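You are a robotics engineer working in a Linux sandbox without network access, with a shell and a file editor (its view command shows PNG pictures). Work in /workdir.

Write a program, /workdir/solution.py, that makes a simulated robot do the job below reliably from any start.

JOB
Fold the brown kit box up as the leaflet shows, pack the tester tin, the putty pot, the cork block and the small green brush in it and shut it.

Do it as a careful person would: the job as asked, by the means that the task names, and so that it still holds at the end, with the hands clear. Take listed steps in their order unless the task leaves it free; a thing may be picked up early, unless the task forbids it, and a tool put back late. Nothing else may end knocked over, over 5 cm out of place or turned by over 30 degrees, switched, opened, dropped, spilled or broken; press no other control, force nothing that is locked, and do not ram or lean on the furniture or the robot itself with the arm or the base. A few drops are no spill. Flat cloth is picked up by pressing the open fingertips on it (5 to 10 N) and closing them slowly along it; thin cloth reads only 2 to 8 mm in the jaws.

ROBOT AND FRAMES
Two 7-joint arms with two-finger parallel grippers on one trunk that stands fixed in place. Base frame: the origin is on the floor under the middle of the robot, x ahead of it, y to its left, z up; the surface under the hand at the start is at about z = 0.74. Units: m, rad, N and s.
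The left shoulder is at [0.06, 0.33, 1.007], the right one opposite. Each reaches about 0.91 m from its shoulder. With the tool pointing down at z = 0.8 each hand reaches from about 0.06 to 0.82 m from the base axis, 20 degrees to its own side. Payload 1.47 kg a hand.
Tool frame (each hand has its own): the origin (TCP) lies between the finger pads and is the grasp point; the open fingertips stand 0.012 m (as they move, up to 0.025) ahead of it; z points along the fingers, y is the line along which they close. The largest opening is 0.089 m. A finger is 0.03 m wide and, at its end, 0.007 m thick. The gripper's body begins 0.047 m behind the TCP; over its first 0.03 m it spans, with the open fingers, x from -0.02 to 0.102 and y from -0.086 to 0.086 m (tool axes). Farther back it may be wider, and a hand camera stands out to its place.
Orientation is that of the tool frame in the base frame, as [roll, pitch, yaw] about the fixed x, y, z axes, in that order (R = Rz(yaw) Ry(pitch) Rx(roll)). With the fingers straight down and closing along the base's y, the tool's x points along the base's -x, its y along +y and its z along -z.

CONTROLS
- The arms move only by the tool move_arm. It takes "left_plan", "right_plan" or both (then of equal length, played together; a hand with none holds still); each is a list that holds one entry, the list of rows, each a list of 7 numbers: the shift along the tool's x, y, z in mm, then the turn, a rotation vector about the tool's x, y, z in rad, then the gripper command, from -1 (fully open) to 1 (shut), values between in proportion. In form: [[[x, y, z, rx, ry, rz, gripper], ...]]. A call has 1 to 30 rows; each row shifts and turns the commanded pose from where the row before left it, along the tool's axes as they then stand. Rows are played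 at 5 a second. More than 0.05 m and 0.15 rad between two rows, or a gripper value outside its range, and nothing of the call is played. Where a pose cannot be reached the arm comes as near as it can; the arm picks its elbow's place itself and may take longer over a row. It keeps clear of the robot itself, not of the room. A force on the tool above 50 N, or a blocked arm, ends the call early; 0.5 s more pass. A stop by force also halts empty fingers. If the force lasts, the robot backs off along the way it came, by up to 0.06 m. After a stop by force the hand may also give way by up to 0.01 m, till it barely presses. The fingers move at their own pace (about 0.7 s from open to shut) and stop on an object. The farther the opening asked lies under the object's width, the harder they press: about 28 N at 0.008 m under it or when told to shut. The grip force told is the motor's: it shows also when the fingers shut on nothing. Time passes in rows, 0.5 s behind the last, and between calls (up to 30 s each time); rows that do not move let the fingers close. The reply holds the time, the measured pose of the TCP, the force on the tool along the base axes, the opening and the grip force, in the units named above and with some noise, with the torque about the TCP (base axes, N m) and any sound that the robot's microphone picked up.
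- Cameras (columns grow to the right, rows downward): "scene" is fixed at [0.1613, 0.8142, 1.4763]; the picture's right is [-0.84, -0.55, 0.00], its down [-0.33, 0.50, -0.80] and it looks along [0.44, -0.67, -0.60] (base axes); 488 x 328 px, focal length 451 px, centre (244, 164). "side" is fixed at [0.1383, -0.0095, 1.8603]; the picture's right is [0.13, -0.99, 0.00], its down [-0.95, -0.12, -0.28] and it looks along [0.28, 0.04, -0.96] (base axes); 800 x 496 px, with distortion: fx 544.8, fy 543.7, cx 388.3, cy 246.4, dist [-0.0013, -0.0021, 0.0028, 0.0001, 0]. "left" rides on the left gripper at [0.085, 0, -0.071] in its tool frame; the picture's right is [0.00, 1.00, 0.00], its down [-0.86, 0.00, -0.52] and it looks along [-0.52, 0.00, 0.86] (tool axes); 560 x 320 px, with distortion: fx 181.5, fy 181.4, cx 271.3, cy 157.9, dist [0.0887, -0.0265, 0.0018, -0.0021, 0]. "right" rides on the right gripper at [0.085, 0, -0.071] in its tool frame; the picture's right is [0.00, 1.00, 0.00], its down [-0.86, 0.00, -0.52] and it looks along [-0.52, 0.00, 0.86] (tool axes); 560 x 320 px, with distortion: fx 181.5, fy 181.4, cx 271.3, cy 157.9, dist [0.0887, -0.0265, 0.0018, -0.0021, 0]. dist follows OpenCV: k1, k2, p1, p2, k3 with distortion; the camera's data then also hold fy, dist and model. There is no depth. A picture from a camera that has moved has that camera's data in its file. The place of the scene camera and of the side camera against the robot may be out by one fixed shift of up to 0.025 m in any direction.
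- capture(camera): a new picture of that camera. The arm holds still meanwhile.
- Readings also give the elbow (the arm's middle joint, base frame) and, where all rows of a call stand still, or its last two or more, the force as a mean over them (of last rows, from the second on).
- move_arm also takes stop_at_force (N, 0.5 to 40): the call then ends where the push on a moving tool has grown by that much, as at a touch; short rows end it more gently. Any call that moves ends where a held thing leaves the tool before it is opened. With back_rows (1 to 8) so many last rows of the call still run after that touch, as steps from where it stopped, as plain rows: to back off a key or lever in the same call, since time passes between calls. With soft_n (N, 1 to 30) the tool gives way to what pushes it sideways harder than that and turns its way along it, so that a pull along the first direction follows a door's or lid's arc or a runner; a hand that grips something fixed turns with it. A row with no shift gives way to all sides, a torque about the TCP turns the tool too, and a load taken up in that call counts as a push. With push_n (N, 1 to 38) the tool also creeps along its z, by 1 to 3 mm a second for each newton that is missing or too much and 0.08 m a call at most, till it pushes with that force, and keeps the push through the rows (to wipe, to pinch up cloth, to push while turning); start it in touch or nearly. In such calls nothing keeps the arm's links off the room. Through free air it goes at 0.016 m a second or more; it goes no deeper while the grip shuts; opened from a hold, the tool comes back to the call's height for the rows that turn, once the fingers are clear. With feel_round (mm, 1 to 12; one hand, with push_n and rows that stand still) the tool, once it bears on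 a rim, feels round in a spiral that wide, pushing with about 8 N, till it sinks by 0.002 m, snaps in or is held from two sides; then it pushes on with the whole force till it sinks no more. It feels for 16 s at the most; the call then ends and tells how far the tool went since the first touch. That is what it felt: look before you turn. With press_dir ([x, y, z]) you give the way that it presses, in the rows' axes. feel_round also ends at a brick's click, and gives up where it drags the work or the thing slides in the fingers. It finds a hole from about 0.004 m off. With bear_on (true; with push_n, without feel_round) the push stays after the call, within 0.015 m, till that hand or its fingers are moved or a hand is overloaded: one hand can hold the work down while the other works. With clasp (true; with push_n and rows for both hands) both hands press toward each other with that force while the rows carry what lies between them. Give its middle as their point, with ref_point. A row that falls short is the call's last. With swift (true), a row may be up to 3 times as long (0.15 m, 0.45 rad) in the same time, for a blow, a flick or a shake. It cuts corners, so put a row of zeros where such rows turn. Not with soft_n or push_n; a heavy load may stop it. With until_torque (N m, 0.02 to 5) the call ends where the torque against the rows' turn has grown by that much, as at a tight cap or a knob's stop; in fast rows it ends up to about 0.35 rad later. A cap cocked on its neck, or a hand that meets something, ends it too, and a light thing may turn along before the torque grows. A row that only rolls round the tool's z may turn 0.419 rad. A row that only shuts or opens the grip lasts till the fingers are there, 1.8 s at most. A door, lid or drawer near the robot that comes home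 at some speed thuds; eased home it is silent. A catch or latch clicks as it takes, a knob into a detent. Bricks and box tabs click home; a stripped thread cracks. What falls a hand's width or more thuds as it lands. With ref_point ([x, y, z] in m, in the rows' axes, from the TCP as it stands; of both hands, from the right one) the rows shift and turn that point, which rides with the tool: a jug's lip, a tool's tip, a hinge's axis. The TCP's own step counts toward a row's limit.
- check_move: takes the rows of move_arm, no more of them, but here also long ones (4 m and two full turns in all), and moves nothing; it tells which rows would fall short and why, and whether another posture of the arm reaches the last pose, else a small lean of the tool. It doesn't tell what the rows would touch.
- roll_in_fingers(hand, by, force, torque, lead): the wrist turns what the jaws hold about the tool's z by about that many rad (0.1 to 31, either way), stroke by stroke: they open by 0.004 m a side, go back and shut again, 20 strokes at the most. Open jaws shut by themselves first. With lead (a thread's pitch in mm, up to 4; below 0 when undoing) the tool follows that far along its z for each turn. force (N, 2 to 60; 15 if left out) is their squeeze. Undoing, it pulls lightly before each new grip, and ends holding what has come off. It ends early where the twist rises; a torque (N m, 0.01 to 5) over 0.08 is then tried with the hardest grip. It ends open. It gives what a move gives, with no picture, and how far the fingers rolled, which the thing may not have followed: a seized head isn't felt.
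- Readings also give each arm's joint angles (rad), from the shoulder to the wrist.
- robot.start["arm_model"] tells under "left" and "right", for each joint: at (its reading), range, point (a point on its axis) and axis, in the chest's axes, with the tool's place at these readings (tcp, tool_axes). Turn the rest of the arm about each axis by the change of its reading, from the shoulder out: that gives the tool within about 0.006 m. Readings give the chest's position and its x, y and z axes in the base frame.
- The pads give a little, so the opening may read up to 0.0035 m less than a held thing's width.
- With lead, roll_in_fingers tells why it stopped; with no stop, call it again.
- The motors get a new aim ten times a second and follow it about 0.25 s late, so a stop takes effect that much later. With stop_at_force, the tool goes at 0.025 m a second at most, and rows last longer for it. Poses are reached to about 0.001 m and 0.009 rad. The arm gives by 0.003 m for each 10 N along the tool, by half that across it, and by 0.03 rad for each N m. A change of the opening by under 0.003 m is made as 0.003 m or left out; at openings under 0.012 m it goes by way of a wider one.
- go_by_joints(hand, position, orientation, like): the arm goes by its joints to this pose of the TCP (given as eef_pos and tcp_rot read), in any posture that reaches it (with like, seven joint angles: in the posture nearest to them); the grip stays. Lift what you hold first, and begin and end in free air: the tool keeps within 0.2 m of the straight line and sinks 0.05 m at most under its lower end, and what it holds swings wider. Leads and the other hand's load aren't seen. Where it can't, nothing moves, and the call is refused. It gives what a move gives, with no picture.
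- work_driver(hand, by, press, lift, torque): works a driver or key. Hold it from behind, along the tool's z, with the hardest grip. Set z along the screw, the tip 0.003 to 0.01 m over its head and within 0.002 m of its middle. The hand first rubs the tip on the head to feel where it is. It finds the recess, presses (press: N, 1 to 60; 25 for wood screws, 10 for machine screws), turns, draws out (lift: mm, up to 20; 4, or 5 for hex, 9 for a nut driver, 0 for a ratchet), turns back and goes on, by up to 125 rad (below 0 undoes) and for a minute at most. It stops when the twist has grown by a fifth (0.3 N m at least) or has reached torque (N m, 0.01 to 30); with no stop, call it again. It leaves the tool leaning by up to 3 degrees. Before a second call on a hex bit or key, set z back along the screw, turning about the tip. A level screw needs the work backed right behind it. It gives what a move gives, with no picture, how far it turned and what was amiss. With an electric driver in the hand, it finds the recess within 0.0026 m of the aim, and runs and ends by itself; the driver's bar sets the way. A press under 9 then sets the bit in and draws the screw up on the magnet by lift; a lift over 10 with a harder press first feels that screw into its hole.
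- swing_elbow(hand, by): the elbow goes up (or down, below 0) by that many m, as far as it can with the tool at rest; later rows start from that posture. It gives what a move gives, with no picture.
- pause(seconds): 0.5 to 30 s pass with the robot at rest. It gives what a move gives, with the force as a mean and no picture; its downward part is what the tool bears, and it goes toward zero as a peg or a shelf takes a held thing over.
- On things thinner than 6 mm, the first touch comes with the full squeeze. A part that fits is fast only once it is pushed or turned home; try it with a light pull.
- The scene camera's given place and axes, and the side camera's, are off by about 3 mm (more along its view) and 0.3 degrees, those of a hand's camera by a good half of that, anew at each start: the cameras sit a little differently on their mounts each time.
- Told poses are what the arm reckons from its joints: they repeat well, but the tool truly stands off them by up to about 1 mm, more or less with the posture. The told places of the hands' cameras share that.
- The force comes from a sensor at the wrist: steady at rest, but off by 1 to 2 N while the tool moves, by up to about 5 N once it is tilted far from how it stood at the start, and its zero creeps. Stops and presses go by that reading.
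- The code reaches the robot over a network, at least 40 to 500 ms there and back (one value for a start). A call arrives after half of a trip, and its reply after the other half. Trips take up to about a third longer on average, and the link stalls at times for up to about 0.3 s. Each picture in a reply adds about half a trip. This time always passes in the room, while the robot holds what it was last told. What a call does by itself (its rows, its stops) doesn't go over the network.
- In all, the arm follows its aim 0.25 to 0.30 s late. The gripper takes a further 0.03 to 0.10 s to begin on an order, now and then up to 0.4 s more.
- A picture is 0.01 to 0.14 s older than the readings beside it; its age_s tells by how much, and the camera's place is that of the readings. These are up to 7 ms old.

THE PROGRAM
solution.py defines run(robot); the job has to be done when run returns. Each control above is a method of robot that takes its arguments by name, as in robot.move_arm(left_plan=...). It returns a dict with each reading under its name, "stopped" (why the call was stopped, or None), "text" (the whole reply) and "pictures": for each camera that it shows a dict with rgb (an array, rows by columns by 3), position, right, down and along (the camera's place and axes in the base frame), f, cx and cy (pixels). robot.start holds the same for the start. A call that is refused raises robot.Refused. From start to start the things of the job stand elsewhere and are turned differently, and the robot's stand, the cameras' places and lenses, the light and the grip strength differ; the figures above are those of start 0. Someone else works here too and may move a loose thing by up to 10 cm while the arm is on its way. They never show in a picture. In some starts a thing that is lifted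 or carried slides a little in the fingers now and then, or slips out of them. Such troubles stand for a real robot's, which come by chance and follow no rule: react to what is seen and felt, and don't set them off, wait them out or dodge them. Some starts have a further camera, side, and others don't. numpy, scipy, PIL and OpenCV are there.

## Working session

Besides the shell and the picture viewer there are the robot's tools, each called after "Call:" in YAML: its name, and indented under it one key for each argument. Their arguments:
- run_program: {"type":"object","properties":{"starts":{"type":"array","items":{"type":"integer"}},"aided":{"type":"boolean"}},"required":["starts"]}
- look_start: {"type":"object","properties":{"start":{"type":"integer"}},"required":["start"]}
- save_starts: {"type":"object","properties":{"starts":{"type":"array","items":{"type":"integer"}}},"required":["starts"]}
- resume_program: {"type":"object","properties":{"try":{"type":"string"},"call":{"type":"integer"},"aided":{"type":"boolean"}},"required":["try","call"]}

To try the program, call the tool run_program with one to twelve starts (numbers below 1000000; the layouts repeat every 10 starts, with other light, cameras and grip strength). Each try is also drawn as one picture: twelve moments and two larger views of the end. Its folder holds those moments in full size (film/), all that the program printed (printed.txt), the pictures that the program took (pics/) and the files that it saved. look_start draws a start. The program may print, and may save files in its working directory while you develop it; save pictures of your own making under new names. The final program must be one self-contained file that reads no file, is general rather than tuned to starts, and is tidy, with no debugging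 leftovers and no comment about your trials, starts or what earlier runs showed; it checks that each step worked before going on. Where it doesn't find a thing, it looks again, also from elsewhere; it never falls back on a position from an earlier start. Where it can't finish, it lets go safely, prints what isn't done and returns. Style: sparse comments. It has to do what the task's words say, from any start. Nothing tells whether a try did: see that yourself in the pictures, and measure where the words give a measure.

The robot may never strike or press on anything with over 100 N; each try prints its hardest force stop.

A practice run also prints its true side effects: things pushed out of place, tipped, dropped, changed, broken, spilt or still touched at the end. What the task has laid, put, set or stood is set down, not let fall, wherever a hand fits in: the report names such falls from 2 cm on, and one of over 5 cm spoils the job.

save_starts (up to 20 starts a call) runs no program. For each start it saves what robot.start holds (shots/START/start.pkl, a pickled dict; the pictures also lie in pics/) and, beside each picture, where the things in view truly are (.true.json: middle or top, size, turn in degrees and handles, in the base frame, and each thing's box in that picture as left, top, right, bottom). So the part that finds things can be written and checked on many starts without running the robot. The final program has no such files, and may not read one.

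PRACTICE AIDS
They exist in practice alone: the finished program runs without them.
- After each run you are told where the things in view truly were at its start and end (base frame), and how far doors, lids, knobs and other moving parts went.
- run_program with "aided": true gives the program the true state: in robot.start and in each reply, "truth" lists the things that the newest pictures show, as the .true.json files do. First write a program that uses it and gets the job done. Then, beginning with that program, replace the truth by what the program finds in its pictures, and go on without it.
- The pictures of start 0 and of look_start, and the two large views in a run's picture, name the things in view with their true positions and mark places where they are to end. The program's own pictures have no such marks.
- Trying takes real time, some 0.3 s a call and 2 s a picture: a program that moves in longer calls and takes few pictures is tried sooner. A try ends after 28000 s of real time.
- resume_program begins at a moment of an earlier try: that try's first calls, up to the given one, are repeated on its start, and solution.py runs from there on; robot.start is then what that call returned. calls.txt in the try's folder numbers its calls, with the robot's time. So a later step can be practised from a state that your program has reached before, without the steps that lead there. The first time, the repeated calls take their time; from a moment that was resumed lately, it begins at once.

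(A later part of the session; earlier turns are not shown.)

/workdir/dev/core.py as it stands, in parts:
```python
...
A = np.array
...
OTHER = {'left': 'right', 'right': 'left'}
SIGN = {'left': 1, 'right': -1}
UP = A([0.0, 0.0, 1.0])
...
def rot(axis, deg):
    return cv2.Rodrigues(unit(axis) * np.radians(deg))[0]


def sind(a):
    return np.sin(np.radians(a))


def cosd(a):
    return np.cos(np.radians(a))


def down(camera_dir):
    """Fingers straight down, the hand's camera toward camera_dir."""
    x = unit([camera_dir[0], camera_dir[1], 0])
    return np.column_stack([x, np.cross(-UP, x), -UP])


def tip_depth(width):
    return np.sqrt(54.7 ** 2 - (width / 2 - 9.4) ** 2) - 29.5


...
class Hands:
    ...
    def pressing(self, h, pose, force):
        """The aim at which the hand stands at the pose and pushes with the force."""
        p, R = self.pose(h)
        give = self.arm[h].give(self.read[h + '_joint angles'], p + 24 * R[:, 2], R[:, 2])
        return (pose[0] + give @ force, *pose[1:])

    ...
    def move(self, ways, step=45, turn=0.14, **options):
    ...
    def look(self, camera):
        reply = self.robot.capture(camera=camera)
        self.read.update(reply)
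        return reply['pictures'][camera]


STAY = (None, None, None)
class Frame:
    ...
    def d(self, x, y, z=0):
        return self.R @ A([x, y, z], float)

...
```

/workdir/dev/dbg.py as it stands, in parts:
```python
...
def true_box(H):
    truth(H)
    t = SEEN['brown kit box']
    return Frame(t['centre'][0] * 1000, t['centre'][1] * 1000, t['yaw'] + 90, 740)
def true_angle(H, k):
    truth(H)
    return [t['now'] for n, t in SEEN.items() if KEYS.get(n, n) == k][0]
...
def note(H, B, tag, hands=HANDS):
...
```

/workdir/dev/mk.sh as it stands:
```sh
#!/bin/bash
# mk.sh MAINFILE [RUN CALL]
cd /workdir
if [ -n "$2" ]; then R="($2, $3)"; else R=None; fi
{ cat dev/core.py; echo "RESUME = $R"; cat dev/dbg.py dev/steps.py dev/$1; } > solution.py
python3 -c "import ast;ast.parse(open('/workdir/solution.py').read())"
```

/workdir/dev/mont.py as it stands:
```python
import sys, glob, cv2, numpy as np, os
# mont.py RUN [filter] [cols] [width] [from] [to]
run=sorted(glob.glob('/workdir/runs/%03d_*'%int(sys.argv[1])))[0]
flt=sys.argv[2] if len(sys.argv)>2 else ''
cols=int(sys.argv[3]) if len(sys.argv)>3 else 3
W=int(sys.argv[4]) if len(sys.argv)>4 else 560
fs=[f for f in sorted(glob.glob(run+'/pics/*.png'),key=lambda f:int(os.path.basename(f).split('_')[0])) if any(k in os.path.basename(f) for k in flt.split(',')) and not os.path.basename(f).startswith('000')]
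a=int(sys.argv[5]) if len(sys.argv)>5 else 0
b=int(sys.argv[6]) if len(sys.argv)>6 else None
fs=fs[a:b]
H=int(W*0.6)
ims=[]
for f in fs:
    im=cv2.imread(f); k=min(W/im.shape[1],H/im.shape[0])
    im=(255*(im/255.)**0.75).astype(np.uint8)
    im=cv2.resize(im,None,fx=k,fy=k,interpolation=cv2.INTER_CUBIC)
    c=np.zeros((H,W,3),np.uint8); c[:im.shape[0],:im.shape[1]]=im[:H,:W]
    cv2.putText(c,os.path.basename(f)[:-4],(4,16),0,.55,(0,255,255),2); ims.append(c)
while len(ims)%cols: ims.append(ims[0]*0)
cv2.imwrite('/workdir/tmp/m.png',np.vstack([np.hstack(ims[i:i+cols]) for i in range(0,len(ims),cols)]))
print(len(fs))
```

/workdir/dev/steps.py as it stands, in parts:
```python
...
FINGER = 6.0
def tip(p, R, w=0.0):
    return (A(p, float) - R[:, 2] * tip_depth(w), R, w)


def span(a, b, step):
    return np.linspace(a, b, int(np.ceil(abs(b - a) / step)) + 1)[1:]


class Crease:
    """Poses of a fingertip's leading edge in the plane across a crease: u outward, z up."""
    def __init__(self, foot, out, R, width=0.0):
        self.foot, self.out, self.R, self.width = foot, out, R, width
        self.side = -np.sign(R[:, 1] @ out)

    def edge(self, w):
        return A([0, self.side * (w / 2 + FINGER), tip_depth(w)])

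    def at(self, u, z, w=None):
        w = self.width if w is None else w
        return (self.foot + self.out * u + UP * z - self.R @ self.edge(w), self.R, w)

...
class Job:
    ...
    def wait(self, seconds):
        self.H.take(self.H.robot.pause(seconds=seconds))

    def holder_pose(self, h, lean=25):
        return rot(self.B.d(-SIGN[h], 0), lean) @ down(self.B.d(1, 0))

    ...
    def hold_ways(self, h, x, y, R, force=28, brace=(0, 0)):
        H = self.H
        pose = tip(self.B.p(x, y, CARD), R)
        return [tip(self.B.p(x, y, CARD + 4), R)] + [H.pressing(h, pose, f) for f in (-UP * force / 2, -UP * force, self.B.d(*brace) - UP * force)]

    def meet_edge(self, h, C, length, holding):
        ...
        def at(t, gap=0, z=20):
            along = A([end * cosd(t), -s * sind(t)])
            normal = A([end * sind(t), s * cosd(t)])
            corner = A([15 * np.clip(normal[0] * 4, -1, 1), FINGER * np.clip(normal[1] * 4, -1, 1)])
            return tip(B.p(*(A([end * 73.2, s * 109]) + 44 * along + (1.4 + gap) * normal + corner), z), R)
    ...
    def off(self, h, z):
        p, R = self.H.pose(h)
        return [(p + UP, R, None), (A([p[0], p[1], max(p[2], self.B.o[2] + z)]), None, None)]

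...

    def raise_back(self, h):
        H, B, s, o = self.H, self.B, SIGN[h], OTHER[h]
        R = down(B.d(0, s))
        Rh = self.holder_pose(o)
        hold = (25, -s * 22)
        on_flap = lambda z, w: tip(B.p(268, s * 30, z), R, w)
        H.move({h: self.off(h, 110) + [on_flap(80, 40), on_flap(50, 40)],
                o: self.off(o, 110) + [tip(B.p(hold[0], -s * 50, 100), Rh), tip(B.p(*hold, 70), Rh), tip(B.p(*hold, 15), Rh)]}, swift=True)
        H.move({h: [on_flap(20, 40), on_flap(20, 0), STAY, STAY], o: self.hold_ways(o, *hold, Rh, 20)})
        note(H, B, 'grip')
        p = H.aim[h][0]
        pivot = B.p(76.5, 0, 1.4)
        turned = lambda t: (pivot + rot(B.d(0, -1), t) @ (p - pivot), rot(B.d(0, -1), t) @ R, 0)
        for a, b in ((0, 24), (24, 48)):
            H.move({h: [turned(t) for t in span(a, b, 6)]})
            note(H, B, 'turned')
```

```bash
cd /workdir && python3 - <<'E'
s=open('dev/steps.py').read()
i=s.index("    def raise_back(")
s=s[:i]+'''    def on_lid(self, h, C, wall, lid, below=14, force=0, squeeze=0, gap=0):
        e = lambda t: A([cosd(t), sind(t)])
        total = wall + lid
        p = A([0, 1.4]) + 49 * e(wall) + 144.4 * e(total) + 1.4 * e(total - 90) - below * e(max(total, 90)) + A([gap, 0])
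        n = force * e(total + 90) - squeeze * e(total)
        return self.H.pressing(h, C.at(*p), C.out * n[0] + UP * n[1])

    def raise_back(self, h):
        H, B, s, o = self.H, self.B, SIGN[h], OTHER[h]
        C = Crease(B.p(76.5, s * 20, 0), B.d(1, 0), down(B.d(0, s)))
        Rh = self.holder_pose(o)
        hold = (10, -s * 22)
        H.move({h: self.off(h, 110) + [C.at(210, 90), C.at(210, 15)],
                o: self.off(o, 110) + [tip(B.p(hold[0], -s * 50, 100), Rh), tip(B.p(*hold, 70), Rh), tip(B.p(*hold, 15), Rh)]}, swift=True)
        self.meet_edge(h, C, 196, {o: self.hold_ways(o, *hold, Rh, 20)})
        on = lambda *a, **k: self.on_lid(h, C, *a, **k)
        C.foot = B.p(76.5, s * 20, 0)
        H.move({h: [on(*k, below=0, force=1.6, squeeze=7) for k in ((0, 0), (0.5, 0.5), (2, 2), (5, 4), (10, 8), (18, 10), (27, 10))]})
        note(H, B, 'lifted')
        H.move({h: [on(20, 5, 0), on(12, 2, 0, gap=6), on(12, 2, gap=6), on(12, 2, squeeze=3)]
                + [on(*k, force=1.6, squeeze=3) for k in ((17, 6), (26, 10), (38, 10), (50, 10))]})
        note(H, B, 'again')
        H.move({h: [on(*k, force=1.5) for k in ((62, 10), (74, 10), (84, 10), (90, 12))]})
        note(H, B, 'up')
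        self.wait(3)
        H.move({h: [on(*k) for k in ((80, 6), (68, 3), (56, 0))] + [on(44, 0, gap=12)]})
        note(H, B, 'free')

    def shut(self, h):
        H, B, s, o = self.H, self.B, SIGN[h], OTHER[h]
        C = Crease(B.p(76.5, s * 20, 0), B.d(1, 0), down(B.d(0, s)))
        on = lambda *a, **k: self.on_lid(h, C, *a, **k)
        Rh = rot(B.d(s, 0), 12) @ rot(B.d(0, -1), 22) @ down(B.d(0, -s))
        top = lambda z: tip(B.p(-68, -s * 45, z), Rh)
        H.move({o: self.off(o, 90) + [top(90), top(62)]}, swift=True)
        H.move({o: [top(58), H.pressing(o, top(56), -10 * UP), H.pressing(o, top(56), -20 * UP), STAY]})
        note(H, B, 'hold')
        H.move({h: [on(*k, force=1.5) for k in ((50, 3), (60, 8), (74, 10), (84, 10), (90, 12), (90, 22))]})
        note(H, B, 'up')
        for lids in ((30, 38), (46, 54)):
            H.move({h: [on(90, t, force=2.5) for t in lids]})
            note(H, B, 'lid')
        H.look('scene')
        H.move({o: self.off(o, 70) + [tip(B.p(-90, -s * 120, 130), Rh)]})
        note(H, B, 'alone')
        for ks in (((88, 64), (85, 74)), ((84, 80), (84, 85)), ((87, 88), (90, 90))):
            H.move({h: [on(*k, force=3) for k in ks]})
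            note(H, B, 'lid', [h])
        H.move({h: [on(90, 90, force=12, squeeze=-4), STAY]})
        note(H, B, 'pressed', [h])
        self.wait(4)
        H.move({h: self.off(h, 60) + self.off(h, 120)[1:]})
        note(H, B, 'off', [h])
        self.wait(4)
        note(H, B, 'later', [h])
'''
open('dev/steps.py','w').write(s)
E
cat >> dev/x3.py <<'E'
    J.B = true_box(H)
    J.raise_back('right')
    H.look('scene')
    J.B = true_box(H)
    J.shut('right')
    H.look('scene'); H.look('right')
E
dev/mk.sh x3.py 29 75
```

```text
(no output)
```

Call:
resume_program:
  try: "029_start0"
  call: 75
  aided: true

```text
start 0: the program ran to its end; ended at 196 s after 24 calls; force stops 0; side effects: none; picture: runs/030_start0/film.png
truly, at the start (base frame, m): brown kit box middle [0.499, -0.045, 0.741], turned -94.0 degrees; tester tin middle [0.402, 0.176, 0.751], turned 90.0 degrees; brown kit box inside top [0.5, -0.045, 0.743], turned -94.0 degrees; putty pot middle [0.344, -0.274, 0.751], turned 96.0 degrees; cork block middle [0.491, 0.198, 0.75], turned 76.0 degrees; small green brush middle [0.494, -0.371, 0.748], turned -67.0 degrees; brown kit box right side middle [0.489, -0.176, 0.741], turned to 0.0 degrees (shut 90.0, open 0.0); brown kit box right front ear middle [0.387, -0.168, 0.741], turned to -0.0 degrees (shut 90.0, open 0.0); brown kit box right back ear middle [0.589, -0.183, 0.741], turned to 0.0 degrees (shut 90.0, open 0.0); brown kit box left front ear middle [0.406, 0.093, 0.741], turned to -0.0 degrees (shut 90.0, open 0.0); brown kit box right lid wing middle [0.69, -0.18, 0.741], turned to 0.0 degrees (shut 90.0, open 0.0); brown kit box front wall middle [0.398, -0.038, 0.741], turned to -0.0 degrees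 (shut 90.0, open 0.0); brown kit box back wall middle [0.6, -0.053, 0.741], turned to -0.0 degrees (shut 90.0, open 0.0); brown kit box wall top middle [0.37, -0.036, 0.741], turned to -0.0 degrees (shut 90.0, open 0.0); brown kit box left side middle [0.508, 0.086, 0.741], turned to 0.0 degrees (shut 90.0, open 0.0); brown kit box inner wall middle [0.343, -0.034, 0.741], turned to -0.0 degrees (shut 90.0, open 0.0)
truly, at the end (base frame, m): brown kit box middle [0.371, -0.034, 0.742], turned -94.0 degrees; tester tin middle [0.402, 0.176, 0.751], turned 90.0 degrees; brown kit box inside top [0.373, -0.034, 0.743], turned -94.0 degrees; putty pot middle [0.344, -0.274, 0.751], turned 96.0 degrees; cork block middle [0.491, 0.198, 0.75], turned 76.0 degrees; small green brush middle [0.494, -0.371, 0.748], turned -67.0 degrees; brown kit box wall top middle [0.298, -0.029, 0.79], turned to 91.0 degrees (shut 90.0, open 0.0); brown kit box inner wall middle [0.302, -0.029, 0.766], turned to 88.2 degrees (shut 90.0, open 0.0); brown kit box front wall middle [0.295, -0.028, 0.766], turned to 89.4 degrees (shut 90.0, open 0.0); brown kit box right front ear middle [0.293, -0.106, 0.766], turned to 89.6 degrees (shut 90.0, open 0.0); brown kit box right side middle [0.364, -0.14, 0.766], turned to 89.4 degrees (shut 90.0, open 0.0); brown kit box left side middle [0.379, 0.073, 0.766], turned to 89.3 degrees (shut 90.0, open 0.0); brown kit box right back ear middle [0.443, -0.118, 0.766], turned to 83.1 degrees (shut 90.0, open 0.0); brown kit box left back ear middle [0.452, 0.041, 0.766], turned to 86.1 degrees (shut 90.0, open 0.0); brown kit box back wall middle [0.473, -0.04, 0.742], turned to -0.0 degrees (shut 90.0, open 0.0); brown kit box lid middle [0.568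, -0.047, 0.741], turned to 0.0 degrees (shut 90.0, open 0.0)
truly, parts that move: brown kit box right side turns from 90 (shut) to 0 (open) degrees: 0 at the start, 0 to 89.4 on the way, 89.4 at the end; brown kit box right front ear turns from 90 (shut) to 0 (open) degrees: -0 at the start, -0 to 89.6 on the way, 89.6 at the end; brown kit box right back ear turns from 90 (shut) to 0 (open) degrees: 0 at the start, 0 to 83.1 on the way, 83.1 at the end; brown kit box left front ear turns from 90 (shut) to 0 (open) degrees: -0 at the start, -0 to 89.6 on the way, 89.6 at the end; brown kit box right lid wing turns from 90 (shut) to 0 (open) degrees: 0 at the start, 0 to 133.4 on the way, 67.1 at the end; brown kit box front wall turns from 90 (shut) to 0 (open) degrees: -0 at the start, -0 to 89.5 on the way, 89.4 at the end; brown kit box back wall turns from 90 (shut) to 0 (open) degrees: -0 at the start, -0.2 to -0 on the way, -0 at the end; brown kit box wall top turns from 90 (shut) to 0 (open) degrees: -0 at the start, -0 to 91 on the way, 91 at the end
```

```bash
cd /workdir && sed -n '/^#73/,$p' runs/030_start0/log.txt; python3 dev/mont.py 30 '' 2 640
```

```text
#73 149.4 free      l[196.6 132.4  51.9] F[-0.2  0.1  0. ] w0 lw=68 box[-1. -0.  2.] 0 t0
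#77 155.2 edge      l[ 9.5 22.1  2.8] F[-0.7  1.9 22.1] w0 r[279.4 -19.9  -0.2] F[ 8.3 -0.3  1.6] w0 flap=117 box[-1. -0.  1.] 0 t0
edge 0.9247628740618268 -0.2483457286105022
#78 158.2 lifted    l[ 9.3 22.1  2.8] F[-1.1  1.9 22.4] w0 r[238.9 -19.5 104. ] F[-0.2 -0.4  0.1] w0 flap=93 box[-1. -0.  1.] 0 t0
#79 160.6 again     l[ 9.3 22.1  2.8] F[-0.8  1.9 22.5] w0 r[185.7 -19.3 146.2] F[-0.3 -0.1 -0.2] w0 box[-1. -0.  1.] 0 t0
#80 162.1 up        l[ 9.3 22.   2.8] F[-0.4  1.8 21.9] w0 r[ 57.3 -20.5 177. ] F[ 0.  -0.2  0.2] w0 box[-1. -0.  1.] 0 t0
#82 168.9 free      l[ 9.3 22.   2.8] F[-0.7  1.8 22.2] w0 r[234.5 -19.9 120.9] F[ 0.  -0.4 -0.2] w0 box[-1. -0.  1.] 0 t0
#85 173.3 hold      l[-67.2  44.3  53.1] F[ 1.3  1.4 21.9] w0 r[235.3 -19.7 121.1] F[-0.2 -0.3 -0.3] w0 box[0. 0. 2.] 0 t0
#86 175.7 up        l[-67.2  44.3  52.9] F[ 1.1  0.1 20. ] w0 r[ 33.8 -19.7 171.2] F[ 0.1 -0.3 -0.3] w0 box[0. 0. 2.] 0 t0
#87 176.8 lid       l[-67.2  44.2  53. ] F[ 0.9 -0.2 19.8] w0 r[  2.  -20.2 152.9] F[-0.1 -0.4 -0.3] w0 box[0. 0. 2.] 0 t0
#88 177.9 lid       l[-67.2  44.2  53. ] F[ 0.8 -0.1 20.2] w0 r[-22.9 -19.6 127.2] F[ 0.1 -0.1  0. ] w0 box[0. 0. 2.] 0 t0
#90 179.9 alone     l[-90.3 120.3 129.4] F[ 0.2 -0.3  0.5] w0 r[-22.8 -19.5 127.1] F[ 0.1 -0.1  0. ] w0 box[-1. -0.  2.] 0 t0
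#91 181.0 lid       r[-35.7 -20.6  96.2] F[-0.1 -0.3 -0.1] w0 box[-1. -0.  2.] 0 t0
#92 182.1 lid       r[-40.5 -20.   75.3] F[-0.1 -0.3  0.1] w0 box[-1. -0.  2.] 0 t0
#93 183.2 lid       r[-48.5 -20.6  50. ] F[-0.3 -0.2 -0.3] w0 box[-1. -0.  2.] 0 t0
#94 184.3 pressed   r[-52.  -21.5  45.8] F[-0.1 -0.4 -0.1] w0 box[-1. -0.  2.] 0 t0
#96 190.6 off       r[-51.9 -21.2  95.5] F[ 0.  -0.3  0. ] w0 box[-1. -0.  2.] 0 t0
#97 195.3 later     r[-51.9 -21.1  95.4] F[ 0.  -0.5  0. ] w0 box[-1. -0.  2.] 0 t0
5
```

View /workdir/tmp/m.png

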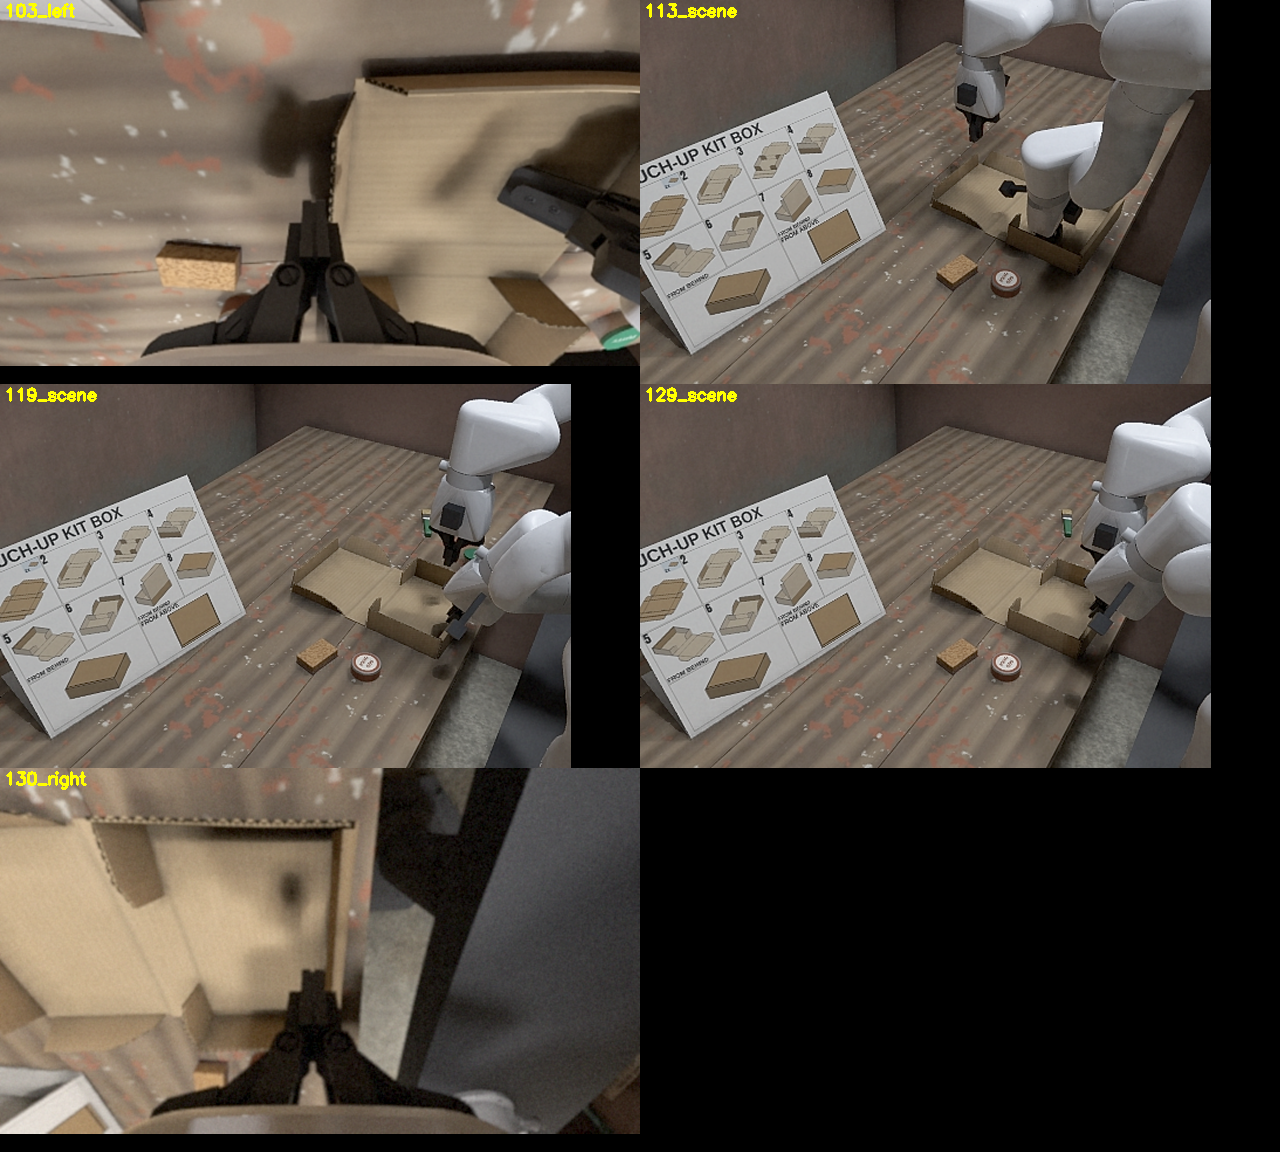

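```bash
cd /workdir && python3 - <<'E'
s=open('dev/steps.py').read()
i=s.index("        H.move({h: self.off(h, 110) + [C.at(210, 90)")
j=s.index("        H.move({h: [on(*k, force=1.5) for k in ((62, 10)")
s=s[:i]+'''        on = lambda *a, **k: self.on_lid(h, C, *a, **k)

        def on_flap(t, z, w):
            Q = rot(B.d(0, -1), t)
            return tip(B.p(76.5, s * 20, 1.4) + Q @ B.d(191, 0, z), Q @ C.R, w)
        H.move({h: self.off(h, 110) + [on_flap(0, 90, 40), on_flap(0, 55, 40)],
                o: self.off(o, 110) + [tip(B.p(hold[0], -s * 50, 100), Rh), tip(B.p(*hold, 70), Rh), tip(B.p(*hold, 15), Rh)]}, swift=True)
        H.move({h: [on_flap(0, 22, 40), STAY, on_flap(0, 22, 0), STAY, STAY], o: self.hold_ways(o, *hold, Rh, 20)})
        note(H, B, 'grip')
        H.move({h: [on_flap(t, 22, 0) for t in span(0, 60, 7.5)]})
        note(H, B, 'lifted')
        if true_angle(H, 'bw') < 30: raise Abort
        H.move({h: [on_flap(t, 22, 0) for t in span(60, 30, 7.5)] + [on_flap(30, 22, 45), STAY, STAY, on_flap(30, 70, 45)]})
        note(H, B, 'let go')
        H.move({h: [C.at(200, 165, 0), on(30, 0, gap=22)]}, swift=True)
        H.move({h: [on(28, 0, gap=5), on(28, 2, squeeze=5)] + [on(*k, force=1.6, squeeze=5) for k in ((32, 6), (40, 10), (50, 10))]})
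        note(H, B, 'again')
        if true_angle(H, 'bw') < 40: raise Abort
'''+s[j:]
open('dev/steps.py','w').write(s)
E
dev/mk.sh x3.py 29 75
```

```text
(no output)
```

Call:
resume_program:
  try: "029_start0"
  call: 75
  aided: true

```text
start 0: the program ran to its end; ended at 165 s after 7 calls; force stops 0; side effects: kit box is still touched; picture: runs/031_start0/film.png
truly, at the start (base frame, m): brown kit box middle [0.499, -0.045, 0.741], turned -94.0 degrees; tester tin middle [0.402, 0.176, 0.751], turned 90.0 degrees; brown kit box inside top [0.5, -0.045, 0.743], turned -94.0 degrees; putty pot middle [0.344, -0.274, 0.751], turned 96.0 degrees; cork block middle [0.491, 0.198, 0.75], turned 76.0 degrees; small green brush middle [0.494, -0.371, 0.748], turned -67.0 degrees; brown kit box right side middle [0.489, -0.176, 0.741], turned to 0.0 degrees (shut 90.0, open 0.0); brown kit box right front ear middle [0.387, -0.168, 0.741], turned to -0.0 degrees (shut 90.0, open 0.0); brown kit box right back ear middle [0.589, -0.183, 0.741], turned to 0.0 degrees (shut 90.0, open 0.0); brown kit box left front ear middle [0.406, 0.093, 0.741], turned to -0.0 degrees (shut 90.0, open 0.0); brown kit box right lid wing middle [0.69, -0.18, 0.741], turned to 0.0 degrees (shut 90.0, open 0.0); brown kit box front wall middle [0.398, -0.038, 0.741], turned to -0.0 degrees (shut 90.0, open 0.0); brown kit box back wall middle [0.6, -0.053, 0.741], turned to -0.0 degrees (shut 90.0, open 0.0); brown kit box wall top middle [0.37, -0.036, 0.741], turned to -0.0 degrees (shut 90.0, open 0.0); brown kit box left side middle [0.508, 0.086, 0.741], turned to 0.0 degrees (shut 90.0, open 0.0); brown kit box inner wall middle [0.343, -0.034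, 0.741], turned to -0.0 degrees (shut 90.0, open 0.0)
truly, at the end (base frame, m): brown kit box middle [0.373, -0.034, 0.741], turned -93.0 degrees; tester tin middle [0.402, 0.176, 0.751], turned 90.0 degrees; brown kit box inside top [0.374, -0.034, 0.743], turned -93.0 degrees; putty pot middle [0.344, -0.274, 0.751], turned 96.0 degrees; cork block middle [0.491, 0.198, 0.75], turned 76.0 degrees; brown kit box left side middle [0.379, 0.073, 0.766], turned to 89.3 degrees (shut 90.0, open 0.0); brown kit box left back ear middle [0.452, 0.041, 0.766], turned to 86.5 degrees (shut 90.0, open 0.0); brown kit box inner wall middle [0.303, -0.03, 0.767], turned to 90.8 degrees (shut 90.0, open 0.0); brown kit box front wall middle [0.296, -0.029, 0.766], turned to 89.4 degrees (shut 90.0, open 0.0); brown kit box wall top middle [0.299, -0.03, 0.791], turned to 88.4 degrees (shut 90.0, open 0.0); brown kit box back wall middle [0.473, -0.04, 0.749], turned to 16.5 degrees (shut 90.0, open 0.0); brown kit box lid flap middle [0.626, -0.05, 0.815], turned to 93.2 degrees (shut 90.0, open 0.0); brown kit box right back ear middle [0.444, -0.118, 0.766], turned to 83.4 degrees (shut 90.0, open 0.0); brown kit box lid middle [0.565, -0.046, 0.776], turned to -0.0 degrees (shut 90.0, open 0.0); brown kit box right front ear middle [0.295, -0.107, 0.766], turned to 89.6 degrees (shut 90.0, open 0.0); brown kit box right side middle [0.366, -0.141, 0.766], turned to 89.1 degrees (shut 90.0, open 0.0)
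truly, parts that move: brown kit box right side turns from 90 (shut) to 0 (open) degrees: 0 at the start, 0 to 89.4 on the way, 89.1 at the end; brown kit box right front ear turns from 90 (shut) to 0 (open) degrees: -0 at the start, -0 to 89.6 on the way, 89.6 at the end; brown kit box right back ear turns from 90 (shut) to 0 (open) degrees: 0 at the start, 0 to 86.3 on the way, 83.4 at the end; brown kit box left front ear turns from 90 (shut) to 0 (open) degrees: -0 at the start, -0 to -0 on the way, -0 at the end; brown kit box right lid wing turns from 90 (shut) to 0 (open) degrees: 0 at the start, 0 to 67.2 on the way, 67.2 at the end; brown kit box front wall turns from 90 (shut) to 0 (open) degrees: -0 at the start, -0 to 89.4 on the way, 89.4 at the end; brown kit box back wall turns from 90 (shut) to 0 (open) degrees: -0 at the start, -0 to 50.1 on the way, 16.5 at the end; brown kit box wall top turns from 90 (shut) to 0 (open) degrees: -0 at the start, -0 to 88.4 on the way, 88.4 at the end
```

```bash
cd /workdir && sed -n '/^#73/,$p' runs/031_start0/log.txt; python3 dev/mont.py 31 '' 2 640 1
```

```text
#73 149.4 free      l[196.6 132.4  51.9] F[-0.2  0.1  0. ] w0 lw=68 box[-1. -0.  2.] 0 t0
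#77 155.2 grip      l[ 9.2 22.1  3.1] F[-2.3  1.1 21.8] w0 r[267.8 -20.4  23.5] F[ 1.3 -0.8  0. ] w3 flap=91 box[0. 0. 1.] 0 t0
#78 157.5 lifted    l[ 9.4 22.2  3.1] F[-0.4  1.  21.1] w0 r[153.6 -21.1 177.5] F[ 0.1 -2.1  3.2] w3 bw=50 lid=13 flap=87 rbe=86 box[0. 0. 1.] 0 t0
#79 161.2 let go    l[ 9.3 22.3  3.1] F[-1.1  1.6 22.5] w0 r[207.  -19.4 156.9] F[-0.9 -0.3  0.2] w45 bw=14 lid=-1 flap=90 rbe=83 box[0. 0. 1.] 1 t0
#81 164.7 again     l[ 9.4 22.2  3.1] F[-1.   1.5 22.3] w0 r[184.4 -18.3 144.8] F[ 0.  -0.1 -0.3] w0 bw=16 flap=93 box[0. 0. 1.] 1 t0
abort
1
```

View /workdir/tmp/m.png

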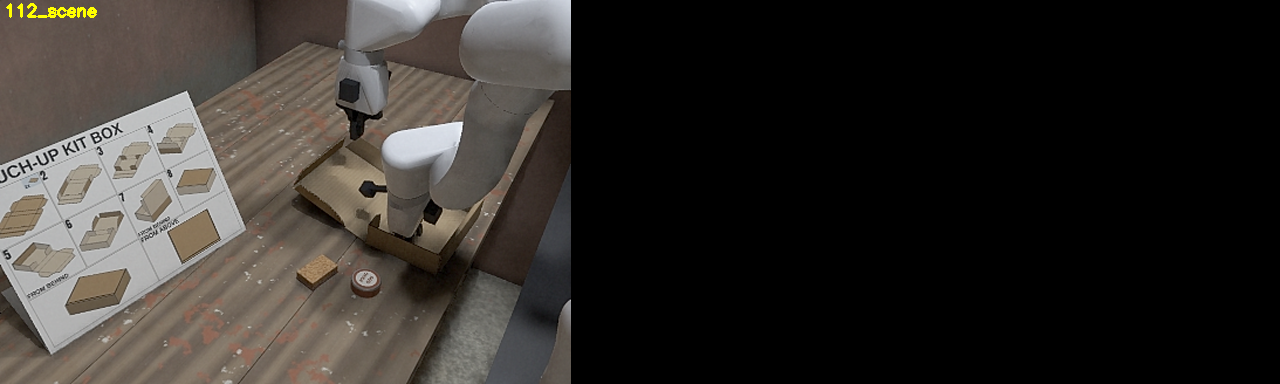

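```bash
cd /workdir && python3 - <<'E'
s=open('dev/steps.py').read()
s=s.replace('''        self.side = -np.sign(R[:, 1] @ out)

    def edge(self, w):
        return A([0, self.side * (w / 2 + FINGER), tip_depth(w)])
''','''        self.side = -np.round(R.T @ out)

    def edge(self, w):
        return A([self.side[0] * 15, self.side[1] * (w / 2 + FINGER), tip_depth(w)])
''')
i=s.index("    def raise_back(")
s=s[:i]+'''    def on_wall_top(self, h, z):
        s = SIGN[h]
        return tip(self.B.p(-68, s * 45, z), rot(self.B.d(-s, 0), 12) @ rot(self.B.d(0, -1), 22) @ down(self.B.d(0, s)))

    def hold_wall_top(self, h):
        return [self.on_wall_top(h, 57)] + [self.H.pressing(h, self.on_wall_top(h, 54), -f * UP) for f in (8, 18)]

    def raise_back(self, h):
        H, B, s, o = self.H, self.B, SIGN[h], OTHER[h]
        C = Crease(B.p(76.5, s * 10, 0), B.d(1, 0), down(B.d(1, 0)))
        on = lambda *a, **k: self.on_lid(h, C, *a, **k)
        H.move({h: self.off(h, 110) + [C.at(206, 90), C.at(206, 15)],
                o: self.off(o, 110) + [tip(B.p(60, -s * 90, 110), down(B.d(1, -s))), self.on_wall_top(o, 100), self.on_wall_top(o, 64)]}, swift=True)
        self.meet_edge(h, C, 193.4, {o: self.hold_wall_top(o)})
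        H.move({h: [on(*k, below=0, force=1.6, squeeze=9) for k in ((0, 0), (0.5, 0.5), (2, 2), (5, 5), (11, 9), (20, 11), (30, 11))]})
        note(H, B, 'lifted')
        if true_angle(H, 'bw') < 20: raise Abort
        H.move({h: [on(22, 5, 0, squeeze=5), on(12, 0, 0, squeeze=3), on(8, 0, 0, gap=6), on(7, 0, 20, gap=6), on(7, 0, 20, squeeze=6)]
                + [on(*k, 20, force=1.6, squeeze=7) for k in ((9, 3), (14, 7), (26, 10), (38, 10), (50, 10))]})
        note(H, B, 'again')
        if true_angle(H, 'bw') < 40: raise Abort
        H.move({h: [on(*k, 20, force=1.5) for k in ((62, 10), (74, 10), (84, 10), (90, 12))]})
        note(H, B, 'up')
        self.wait(3)
        H.move({h: [on(*k, 20) for k in ((80, 6), (68, 3), (56, 0), (44, 0))] + [on(36, 0, 20, gap=12)]})
        note(H, B, 'free')

    def shut(self, h):
        H, B, s, o = self.H, self.B, SIGN[h], OTHER[h]
        C = Crease(B.p(76.5, s * 10, 0), B.d(1, 0), down(B.d(1, 0)))
        on = lambda *a, **k: self.on_lid(h, C, *a, **k)
        H.move({h: [on(*k, 20, force=1.5, squeeze=2) for k in ((36, 0), (48, 3), (60, 8), (74, 10), (84, 10), (90, 12), (90, 22))]})
        note(H, B, 'up')
        for lids in ((30, 38), (46, 54)):
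            H.move({h: [on(90, t, force=2.5) for t in lids]})
            note(H, B, 'lid')
            if true_angle(H, 'lid') < 20: raise Abort
        H.look('scene')
        p, R, _ = self.on_wall_top(o, 70)
        H.move({o: self.off(o, 70) + [(p + B.d(-15, -s * 70, 50), R, 0)]})
        note(H, B, 'alone')
        for ks in (((88, 64), (85, 74)), ((84, 80), (84, 85)), ((87, 88), (90, 90))):
            H.move({h: [on(*k, force=3) for k in ks]})
            note(H, B, 'lid', [h])
        H.move({h: [on(90, 90, force=12, squeeze=-4), STAY]})
        note(H, B, 'pressed', [h])
        self.wait(4)
        H.move({h: self.off(h, 60) + self.off(h, 120)[1:]})
        note(H, B, 'off', [h])
        self.wait(4)
        note(H, B, 'later', [h])
'''
open('dev/steps.py','w').write(s)
s=open('dev/x3.py').read()
s=s.replace("""    H.look('scene')
    J.B = true_box(H)
    J.shut""","""    J.shut""")
open('dev/x3.py','w').write(s)
E
dev/mk.sh x3.py 29 75
```

```text
(no output)
```

Call:
resume_program:
  try: "029_start0"
  call: 75
  aided: true

```text
start 0: the program ran to its end; ended at 162 s after 7 calls; force stops 0; side effects: kit box lid is still touched; kit box flap is still touched; kit box roll is still touched; picture: runs/032_start0/film.png
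truly, at the start (base frame, m): brown kit box middle [0.499, -0.045, 0.741], turned -94.0 degrees; tester tin middle [0.402, 0.176, 0.751], turned 90.0 degrees; brown kit box inside top [0.5, -0.045, 0.743], turned -94.0 degrees; putty pot middle [0.344, -0.274, 0.751], turned 96.0 degrees; cork block middle [0.491, 0.198, 0.75], turned 76.0 degrees; small green brush middle [0.494, -0.371, 0.748], turned -67.0 degrees; brown kit box right side middle [0.489, -0.176, 0.741], turned to 0.0 degrees (shut 90.0, open 0.0); brown kit box right front ear middle [0.387, -0.168, 0.741], turned to -0.0 degrees (shut 90.0, open 0.0); brown kit box right back ear middle [0.589, -0.183, 0.741], turned to 0.0 degrees (shut 90.0, open 0.0); brown kit box left front ear middle [0.406, 0.093, 0.741], turned to -0.0 degrees (shut 90.0, open 0.0); brown kit box right lid wing middle [0.69, -0.18, 0.741], turned to 0.0 degrees (shut 90.0, open 0.0); brown kit box front wall middle [0.398, -0.038, 0.741], turned to -0.0 degrees (shut 90.0, open 0.0); brown kit box back wall middle [0.6, -0.053, 0.741], turned to -0.0 degrees (shut 90.0, open 0.0); brown kit box wall top middle [0.37, -0.036, 0.741], turned to -0.0 degrees (shut 90.0, open 0.0); brown kit box left side middle [0.508, 0.086, 0.741], turned to 0.0 degrees (shut 90.0, open 0.0); brown kit box inner wall middle [0.343, -0.034, 0.741], turned to -0.0 degrees (shut 90.0, open 0.0)
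truly, at the end (base frame, m): brown kit box middle [0.364, -0.033, 0.742], turned -93.0 degrees; tester tin middle [0.402, 0.176, 0.751], turned 90.0 degrees; brown kit box inside top [0.366, -0.033, 0.743], turned -93.0 degrees; putty pot middle [0.344, -0.274, 0.751], turned 96.0 degrees; cork block middle [0.491, 0.198, 0.75], turned 76.0 degrees; small green brush middle [0.494, -0.371, 0.748], turned -67.0 degrees; brown kit box lid flap middle [0.573, -0.045, 0.868], turned to 92.9 degrees (shut 90.0, open 0.0); brown kit box wall top middle [0.291, -0.029, 0.79], turned to 93.8 degrees (shut 90.0, open 0.0); brown kit box inner wall middle [0.295, -0.029, 0.766], turned to 85.4 degrees (shut 90.0, open 0.0); brown kit box front wall middle [0.287, -0.029, 0.766], turned to 89.7 degrees (shut 90.0, open 0.0); brown kit box left side middle [0.37, 0.074, 0.766], turned to 89.7 degrees (shut 90.0, open 0.0); brown kit box lid middle [0.538, -0.043, 0.804], turned to 32.6 degrees (shut 90.0, open 0.0); brown kit box right lid wing middle [0.522, -0.151, 0.818], turned to 67.2 degrees (shut 90.0, open 0.0); brown kit box left back ear middle [0.443, 0.042, 0.766], turned to 86.0 degrees (shut 90.0, open 0.0); brown kit box left lid wing middle [0.534, 0.067, 0.818], turned to 67.4 degrees (shut 90.0, open 0.0); brown kit box right side middle [0.358, -0.139, 0.766], turned to 89.7 degrees (shut 90.0, open 0.0)
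truly, parts that move: brown kit box right side turns from 90 (shut) to 0 (open) degrees: 0 at the start, 0 to 89.7 on the way, 89.7 at the end; brown kit box right front ear turns from 90 (shut) to 0 (open) degrees: -0 at the start, -0 to -0 on the way, -0 at the end; brown kit box right back ear turns from 90 (shut) to 0 (open) degrees: 0 at the start, 0 to 83.1 on the way, 83.1 at the end; brown kit box left front ear turns from 90 (shut) to 0 (open) degrees: -0 at the start, -0 to -0 on the way, -0 at the end; brown kit box right lid wing turns from 90 (shut) to 0 (open) degrees: 0 at the start, 0 to 67.2 on the way, 67.2 at the end; brown kit box front wall turns from 90 (shut) to 0 (open) degrees: -0 at the start, -0 to 89.7 on the way, 89.7 at the end; brown kit box back wall turns from 90 (shut) to 0 (open) degrees: -0 at the start, -0.1 to 13 on the way, 13 at the end; brown kit box wall top turns from 90 (shut) to 0 (open) degrees: -0 at the start, -0 to 93.8 on the way, 93.8 at the end
```

```bash
cd /workdir && sed -n '/^#73/,$p' runs/032_start0/log.txt; python3 dev/mont.py 32 '' 2 640 1
```

```text
#73 149.4 free      l[196.6 132.4  51.9] F[-0.2  0.1  0. ] w0 lw=68 box[-1. -0.  2.] 0 t0
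#77 155.9 edge      l[-67.   44.6  49.3] F[ 0.6  1.8 22.2] w0 r[283.4  -9.8  -0.2] F[ 2.8 -1.4  5.2] w0 wt=94 box[-8.  0.  2.] 1 t0
#78 157.0 edge      l[-66.9  44.5  49.3] F[ 0.5  2.  22.7] w0 r[280.2  -9.4   0. ] F[ 2.9 -0.7  4.6] w0 box[-8.  0.  2.] 1 t0
#79 158.1 edge      l[-66.9  44.5  49.3] F[ 0.6  2.  22.7] w0 r[278.   -9.2  -0.3] F[ 2.7 -0.9  5. ] w0 box[-8.  0.  2.] 1 t0
edge -8.32661975689254 -0.34975951458591226
#81 161.3 lifted    l[-67.1  44.4  49.2] F[-0.7  2.5 24.3] w0 r[230.7 -10.5 113.9] F[ 2.7 -1.   1.1] w0 bw=13 lid=32 box[-9.  0.  2.] 1 t0
abort
1
```

View /workdir/tmp/m.png

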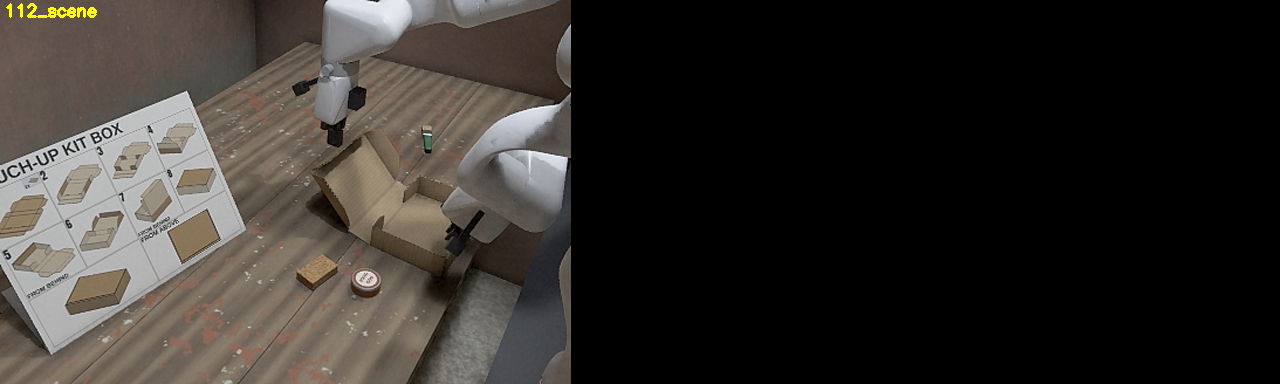

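```bash
cd /workdir && python3 - <<'E'
s=open('dev/steps.py').read()
s=s.replace("return tip(self.B.p(-68, s * 45, z), rot","return tip(self.B.p(-74, s * 45, z), rot")
s=s.replace("-f * UP) for f in (8, 18)]","-f * UP) for f in (10, 24)]")
s=s.replace("force=1.6, squeeze=9) for k in ((0, 0), (0.5, 0.5), (2, 2), (5, 5), (11, 9), (20, 11), (30, 11))","force=1.6, squeeze=7) for k in ((0, 0), (0.5, 0.5), (2, 2), (5, 5), (11, 10), (20, 13), (30, 14))")
s=s.replace("if true_angle(H, 'bw') < 20: raise Abort","if true_angle(H, 'bw') + true_angle(H, 'lid') < 20: raise Abort")
s=s.replace("on(7, 0, 20, gap=6), on(7, 0, 20, squeeze=6)]","on(7, 0, 20, gap=6), on(5, 6, 20, squeeze=7)]")
s=s.replace("squeeze=7) for k in ((9, 3), (14, 7), (26, 10), (38, 10), (50, 10))]","squeeze=7) for k in ((6, 9), (11, 14), (23, 15), (36, 14), (49, 12))]")
s=s.replace("if true_angle(H, 'bw') < 40: raise Abort","if true_angle(H, 'bw') + true_angle(H, 'lid') < 50: raise Abort")
open('dev/steps.py','w').write(s)
E
dev/mk.sh x3.py 29 75
```

```text
(no output)
```

Call:
resume_program:
  try: "029_start0"
  call: 75
  aided: true

```text
start 0: the program ran to its end; ended at 156 s after 3 calls; force stops 1, the hardest at 64 N; side effects: kit box front is still touched; kit box roll is still touched; kit box flap is still touched; picture: runs/033_start0/film.png
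truly, at the start (base frame, m): brown kit box middle [0.499, -0.045, 0.741], turned -94.0 degrees; tester tin middle [0.402, 0.176, 0.751], turned 90.0 degrees; brown kit box inside top [0.5, -0.045, 0.743], turned -94.0 degrees; putty pot middle [0.344, -0.274, 0.751], turned 96.0 degrees; cork block middle [0.491, 0.198, 0.75], turned 76.0 degrees; small green brush middle [0.494, -0.371, 0.748], turned -67.0 degrees; brown kit box right side middle [0.489, -0.176, 0.741], turned to 0.0 degrees (shut 90.0, open 0.0); brown kit box right front ear middle [0.387, -0.168, 0.741], turned to -0.0 degrees (shut 90.0, open 0.0); brown kit box right back ear middle [0.589, -0.183, 0.741], turned to 0.0 degrees (shut 90.0, open 0.0); brown kit box left front ear middle [0.406, 0.093, 0.741], turned to -0.0 degrees (shut 90.0, open 0.0); brown kit box right lid wing middle [0.69, -0.18, 0.741], turned to 0.0 degrees (shut 90.0, open 0.0); brown kit box front wall middle [0.398, -0.038, 0.741], turned to -0.0 degrees (shut 90.0, open 0.0); brown kit box back wall middle [0.6, -0.053, 0.741], turned to -0.0 degrees (shut 90.0, open 0.0); brown kit box wall top middle [0.37, -0.036, 0.741], turned to -0.0 degrees (shut 90.0, open 0.0); brown kit box left side middle [0.508, 0.086, 0.741], turned to 0.0 degrees (shut 90.0, open 0.0); brown kit box inner wall middle [0.343, -0.034, 0.741], turned to -0.0 degrees (shut 90.0, open 0.0)
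truly, at the end (base frame, m): brown kit box middle [0.377, -0.037, 0.741], turned -94.0 degrees; tester tin middle [0.402, 0.176, 0.751], turned 90.0 degrees; brown kit box inside top [0.379, -0.037, 0.743], turned -94.0 degrees; putty pot middle [0.344, -0.274, 0.751], turned 96.0 degrees; cork block middle [0.491, 0.198, 0.75], turned 76.0 degrees; small green brush middle [0.494, -0.371, 0.748], turned -67.0 degrees; brown kit box lid flap middle [0.644, -0.055, 0.762], turned to 92.9 degrees (shut 90.0, open 0.0); brown kit box wall top middle [0.304, -0.032, 0.791], turned to 88.4 degrees (shut 90.0, open 0.0); brown kit box front wall middle [0.301, -0.031, 0.766], turned to 89.4 degrees (shut 90.0, open 0.0); brown kit box lid middle [0.574, -0.05, 0.741], turned to 0.0 degrees (shut 90.0, open 0.0); brown kit box left side middle [0.385, 0.07, 0.766], turned to 89.2 degrees (shut 90.0, open 0.0); brown kit box right lid wing middle [0.57, -0.16, 0.759], turned to 67.2 degrees (shut 90.0, open 0.0); brown kit box left lid wing middle [0.585, 0.058, 0.759], turned to 67.4 degrees (shut 90.0, open 0.0); brown kit box left back ear middle [0.458, 0.037, 0.766], turned to 86.1 degrees (shut 90.0, open 0.0); brown kit box right side middle [0.37, -0.143, 0.766], turned to 89.4 degrees (shut 90.0, open 0.0); brown kit box back wall middle [0.478, -0.044, 0.741], turned to -0.0 degrees (shut 90.0, open 0.0)
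truly, parts that move: brown kit box right side turns from 90 (shut) to 0 (open) degrees: 0 at the start, 0 to 89.4 on the way, 89.4 at the end; brown kit box right front ear turns from 90 (shut) to 0 (open) degrees: -0 at the start, -0 to -0 on the way, -0 at the end; brown kit box right back ear turns from 90 (shut) to 0 (open) degrees: 0 at the start, 0 to 83.1 on the way, 83.1 at the end; brown kit box left front ear turns from 90 (shut) to 0 (open) degrees: -0 at the start, -0 to -0 on the way, -0 at the end; brown kit box right lid wing turns from 90 (shut) to 0 (open) degrees: 0 at the start, 0 to 67.2 on the way, 67.2 at the end; brown kit box front wall turns from 90 (shut) to 0 (open) degrees: -0 at the start, -0 to 89.4 on the way, 89.4 at the end; brown kit box back wall turns from 90 (shut) to 0 (open) degrees: -0 at the start, -0 to -0 on the way, -0 at the end; brown kit box wall top turns from 90 (shut) to 0 (open) degrees: -0 at the start, -0 to 88.4 on the way, 88.4 at the end
```

```bash
cd /workdir && sed -n '/^#73/,$p' runs/033_start0/log.txt; python3 dev/mont.py 33 '' 2 640 1
```

```text
#73 149.4 free      l[196.6 132.4  51.9] F[-0.2  0.1  0. ] w0 lw=68 box[-1. -0.  2.] 0 t0
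stopped: stopped in row 5 (left hand): the force on the tool passed its limit at 64 N (the readings are from after the stop); the
abort
1
```

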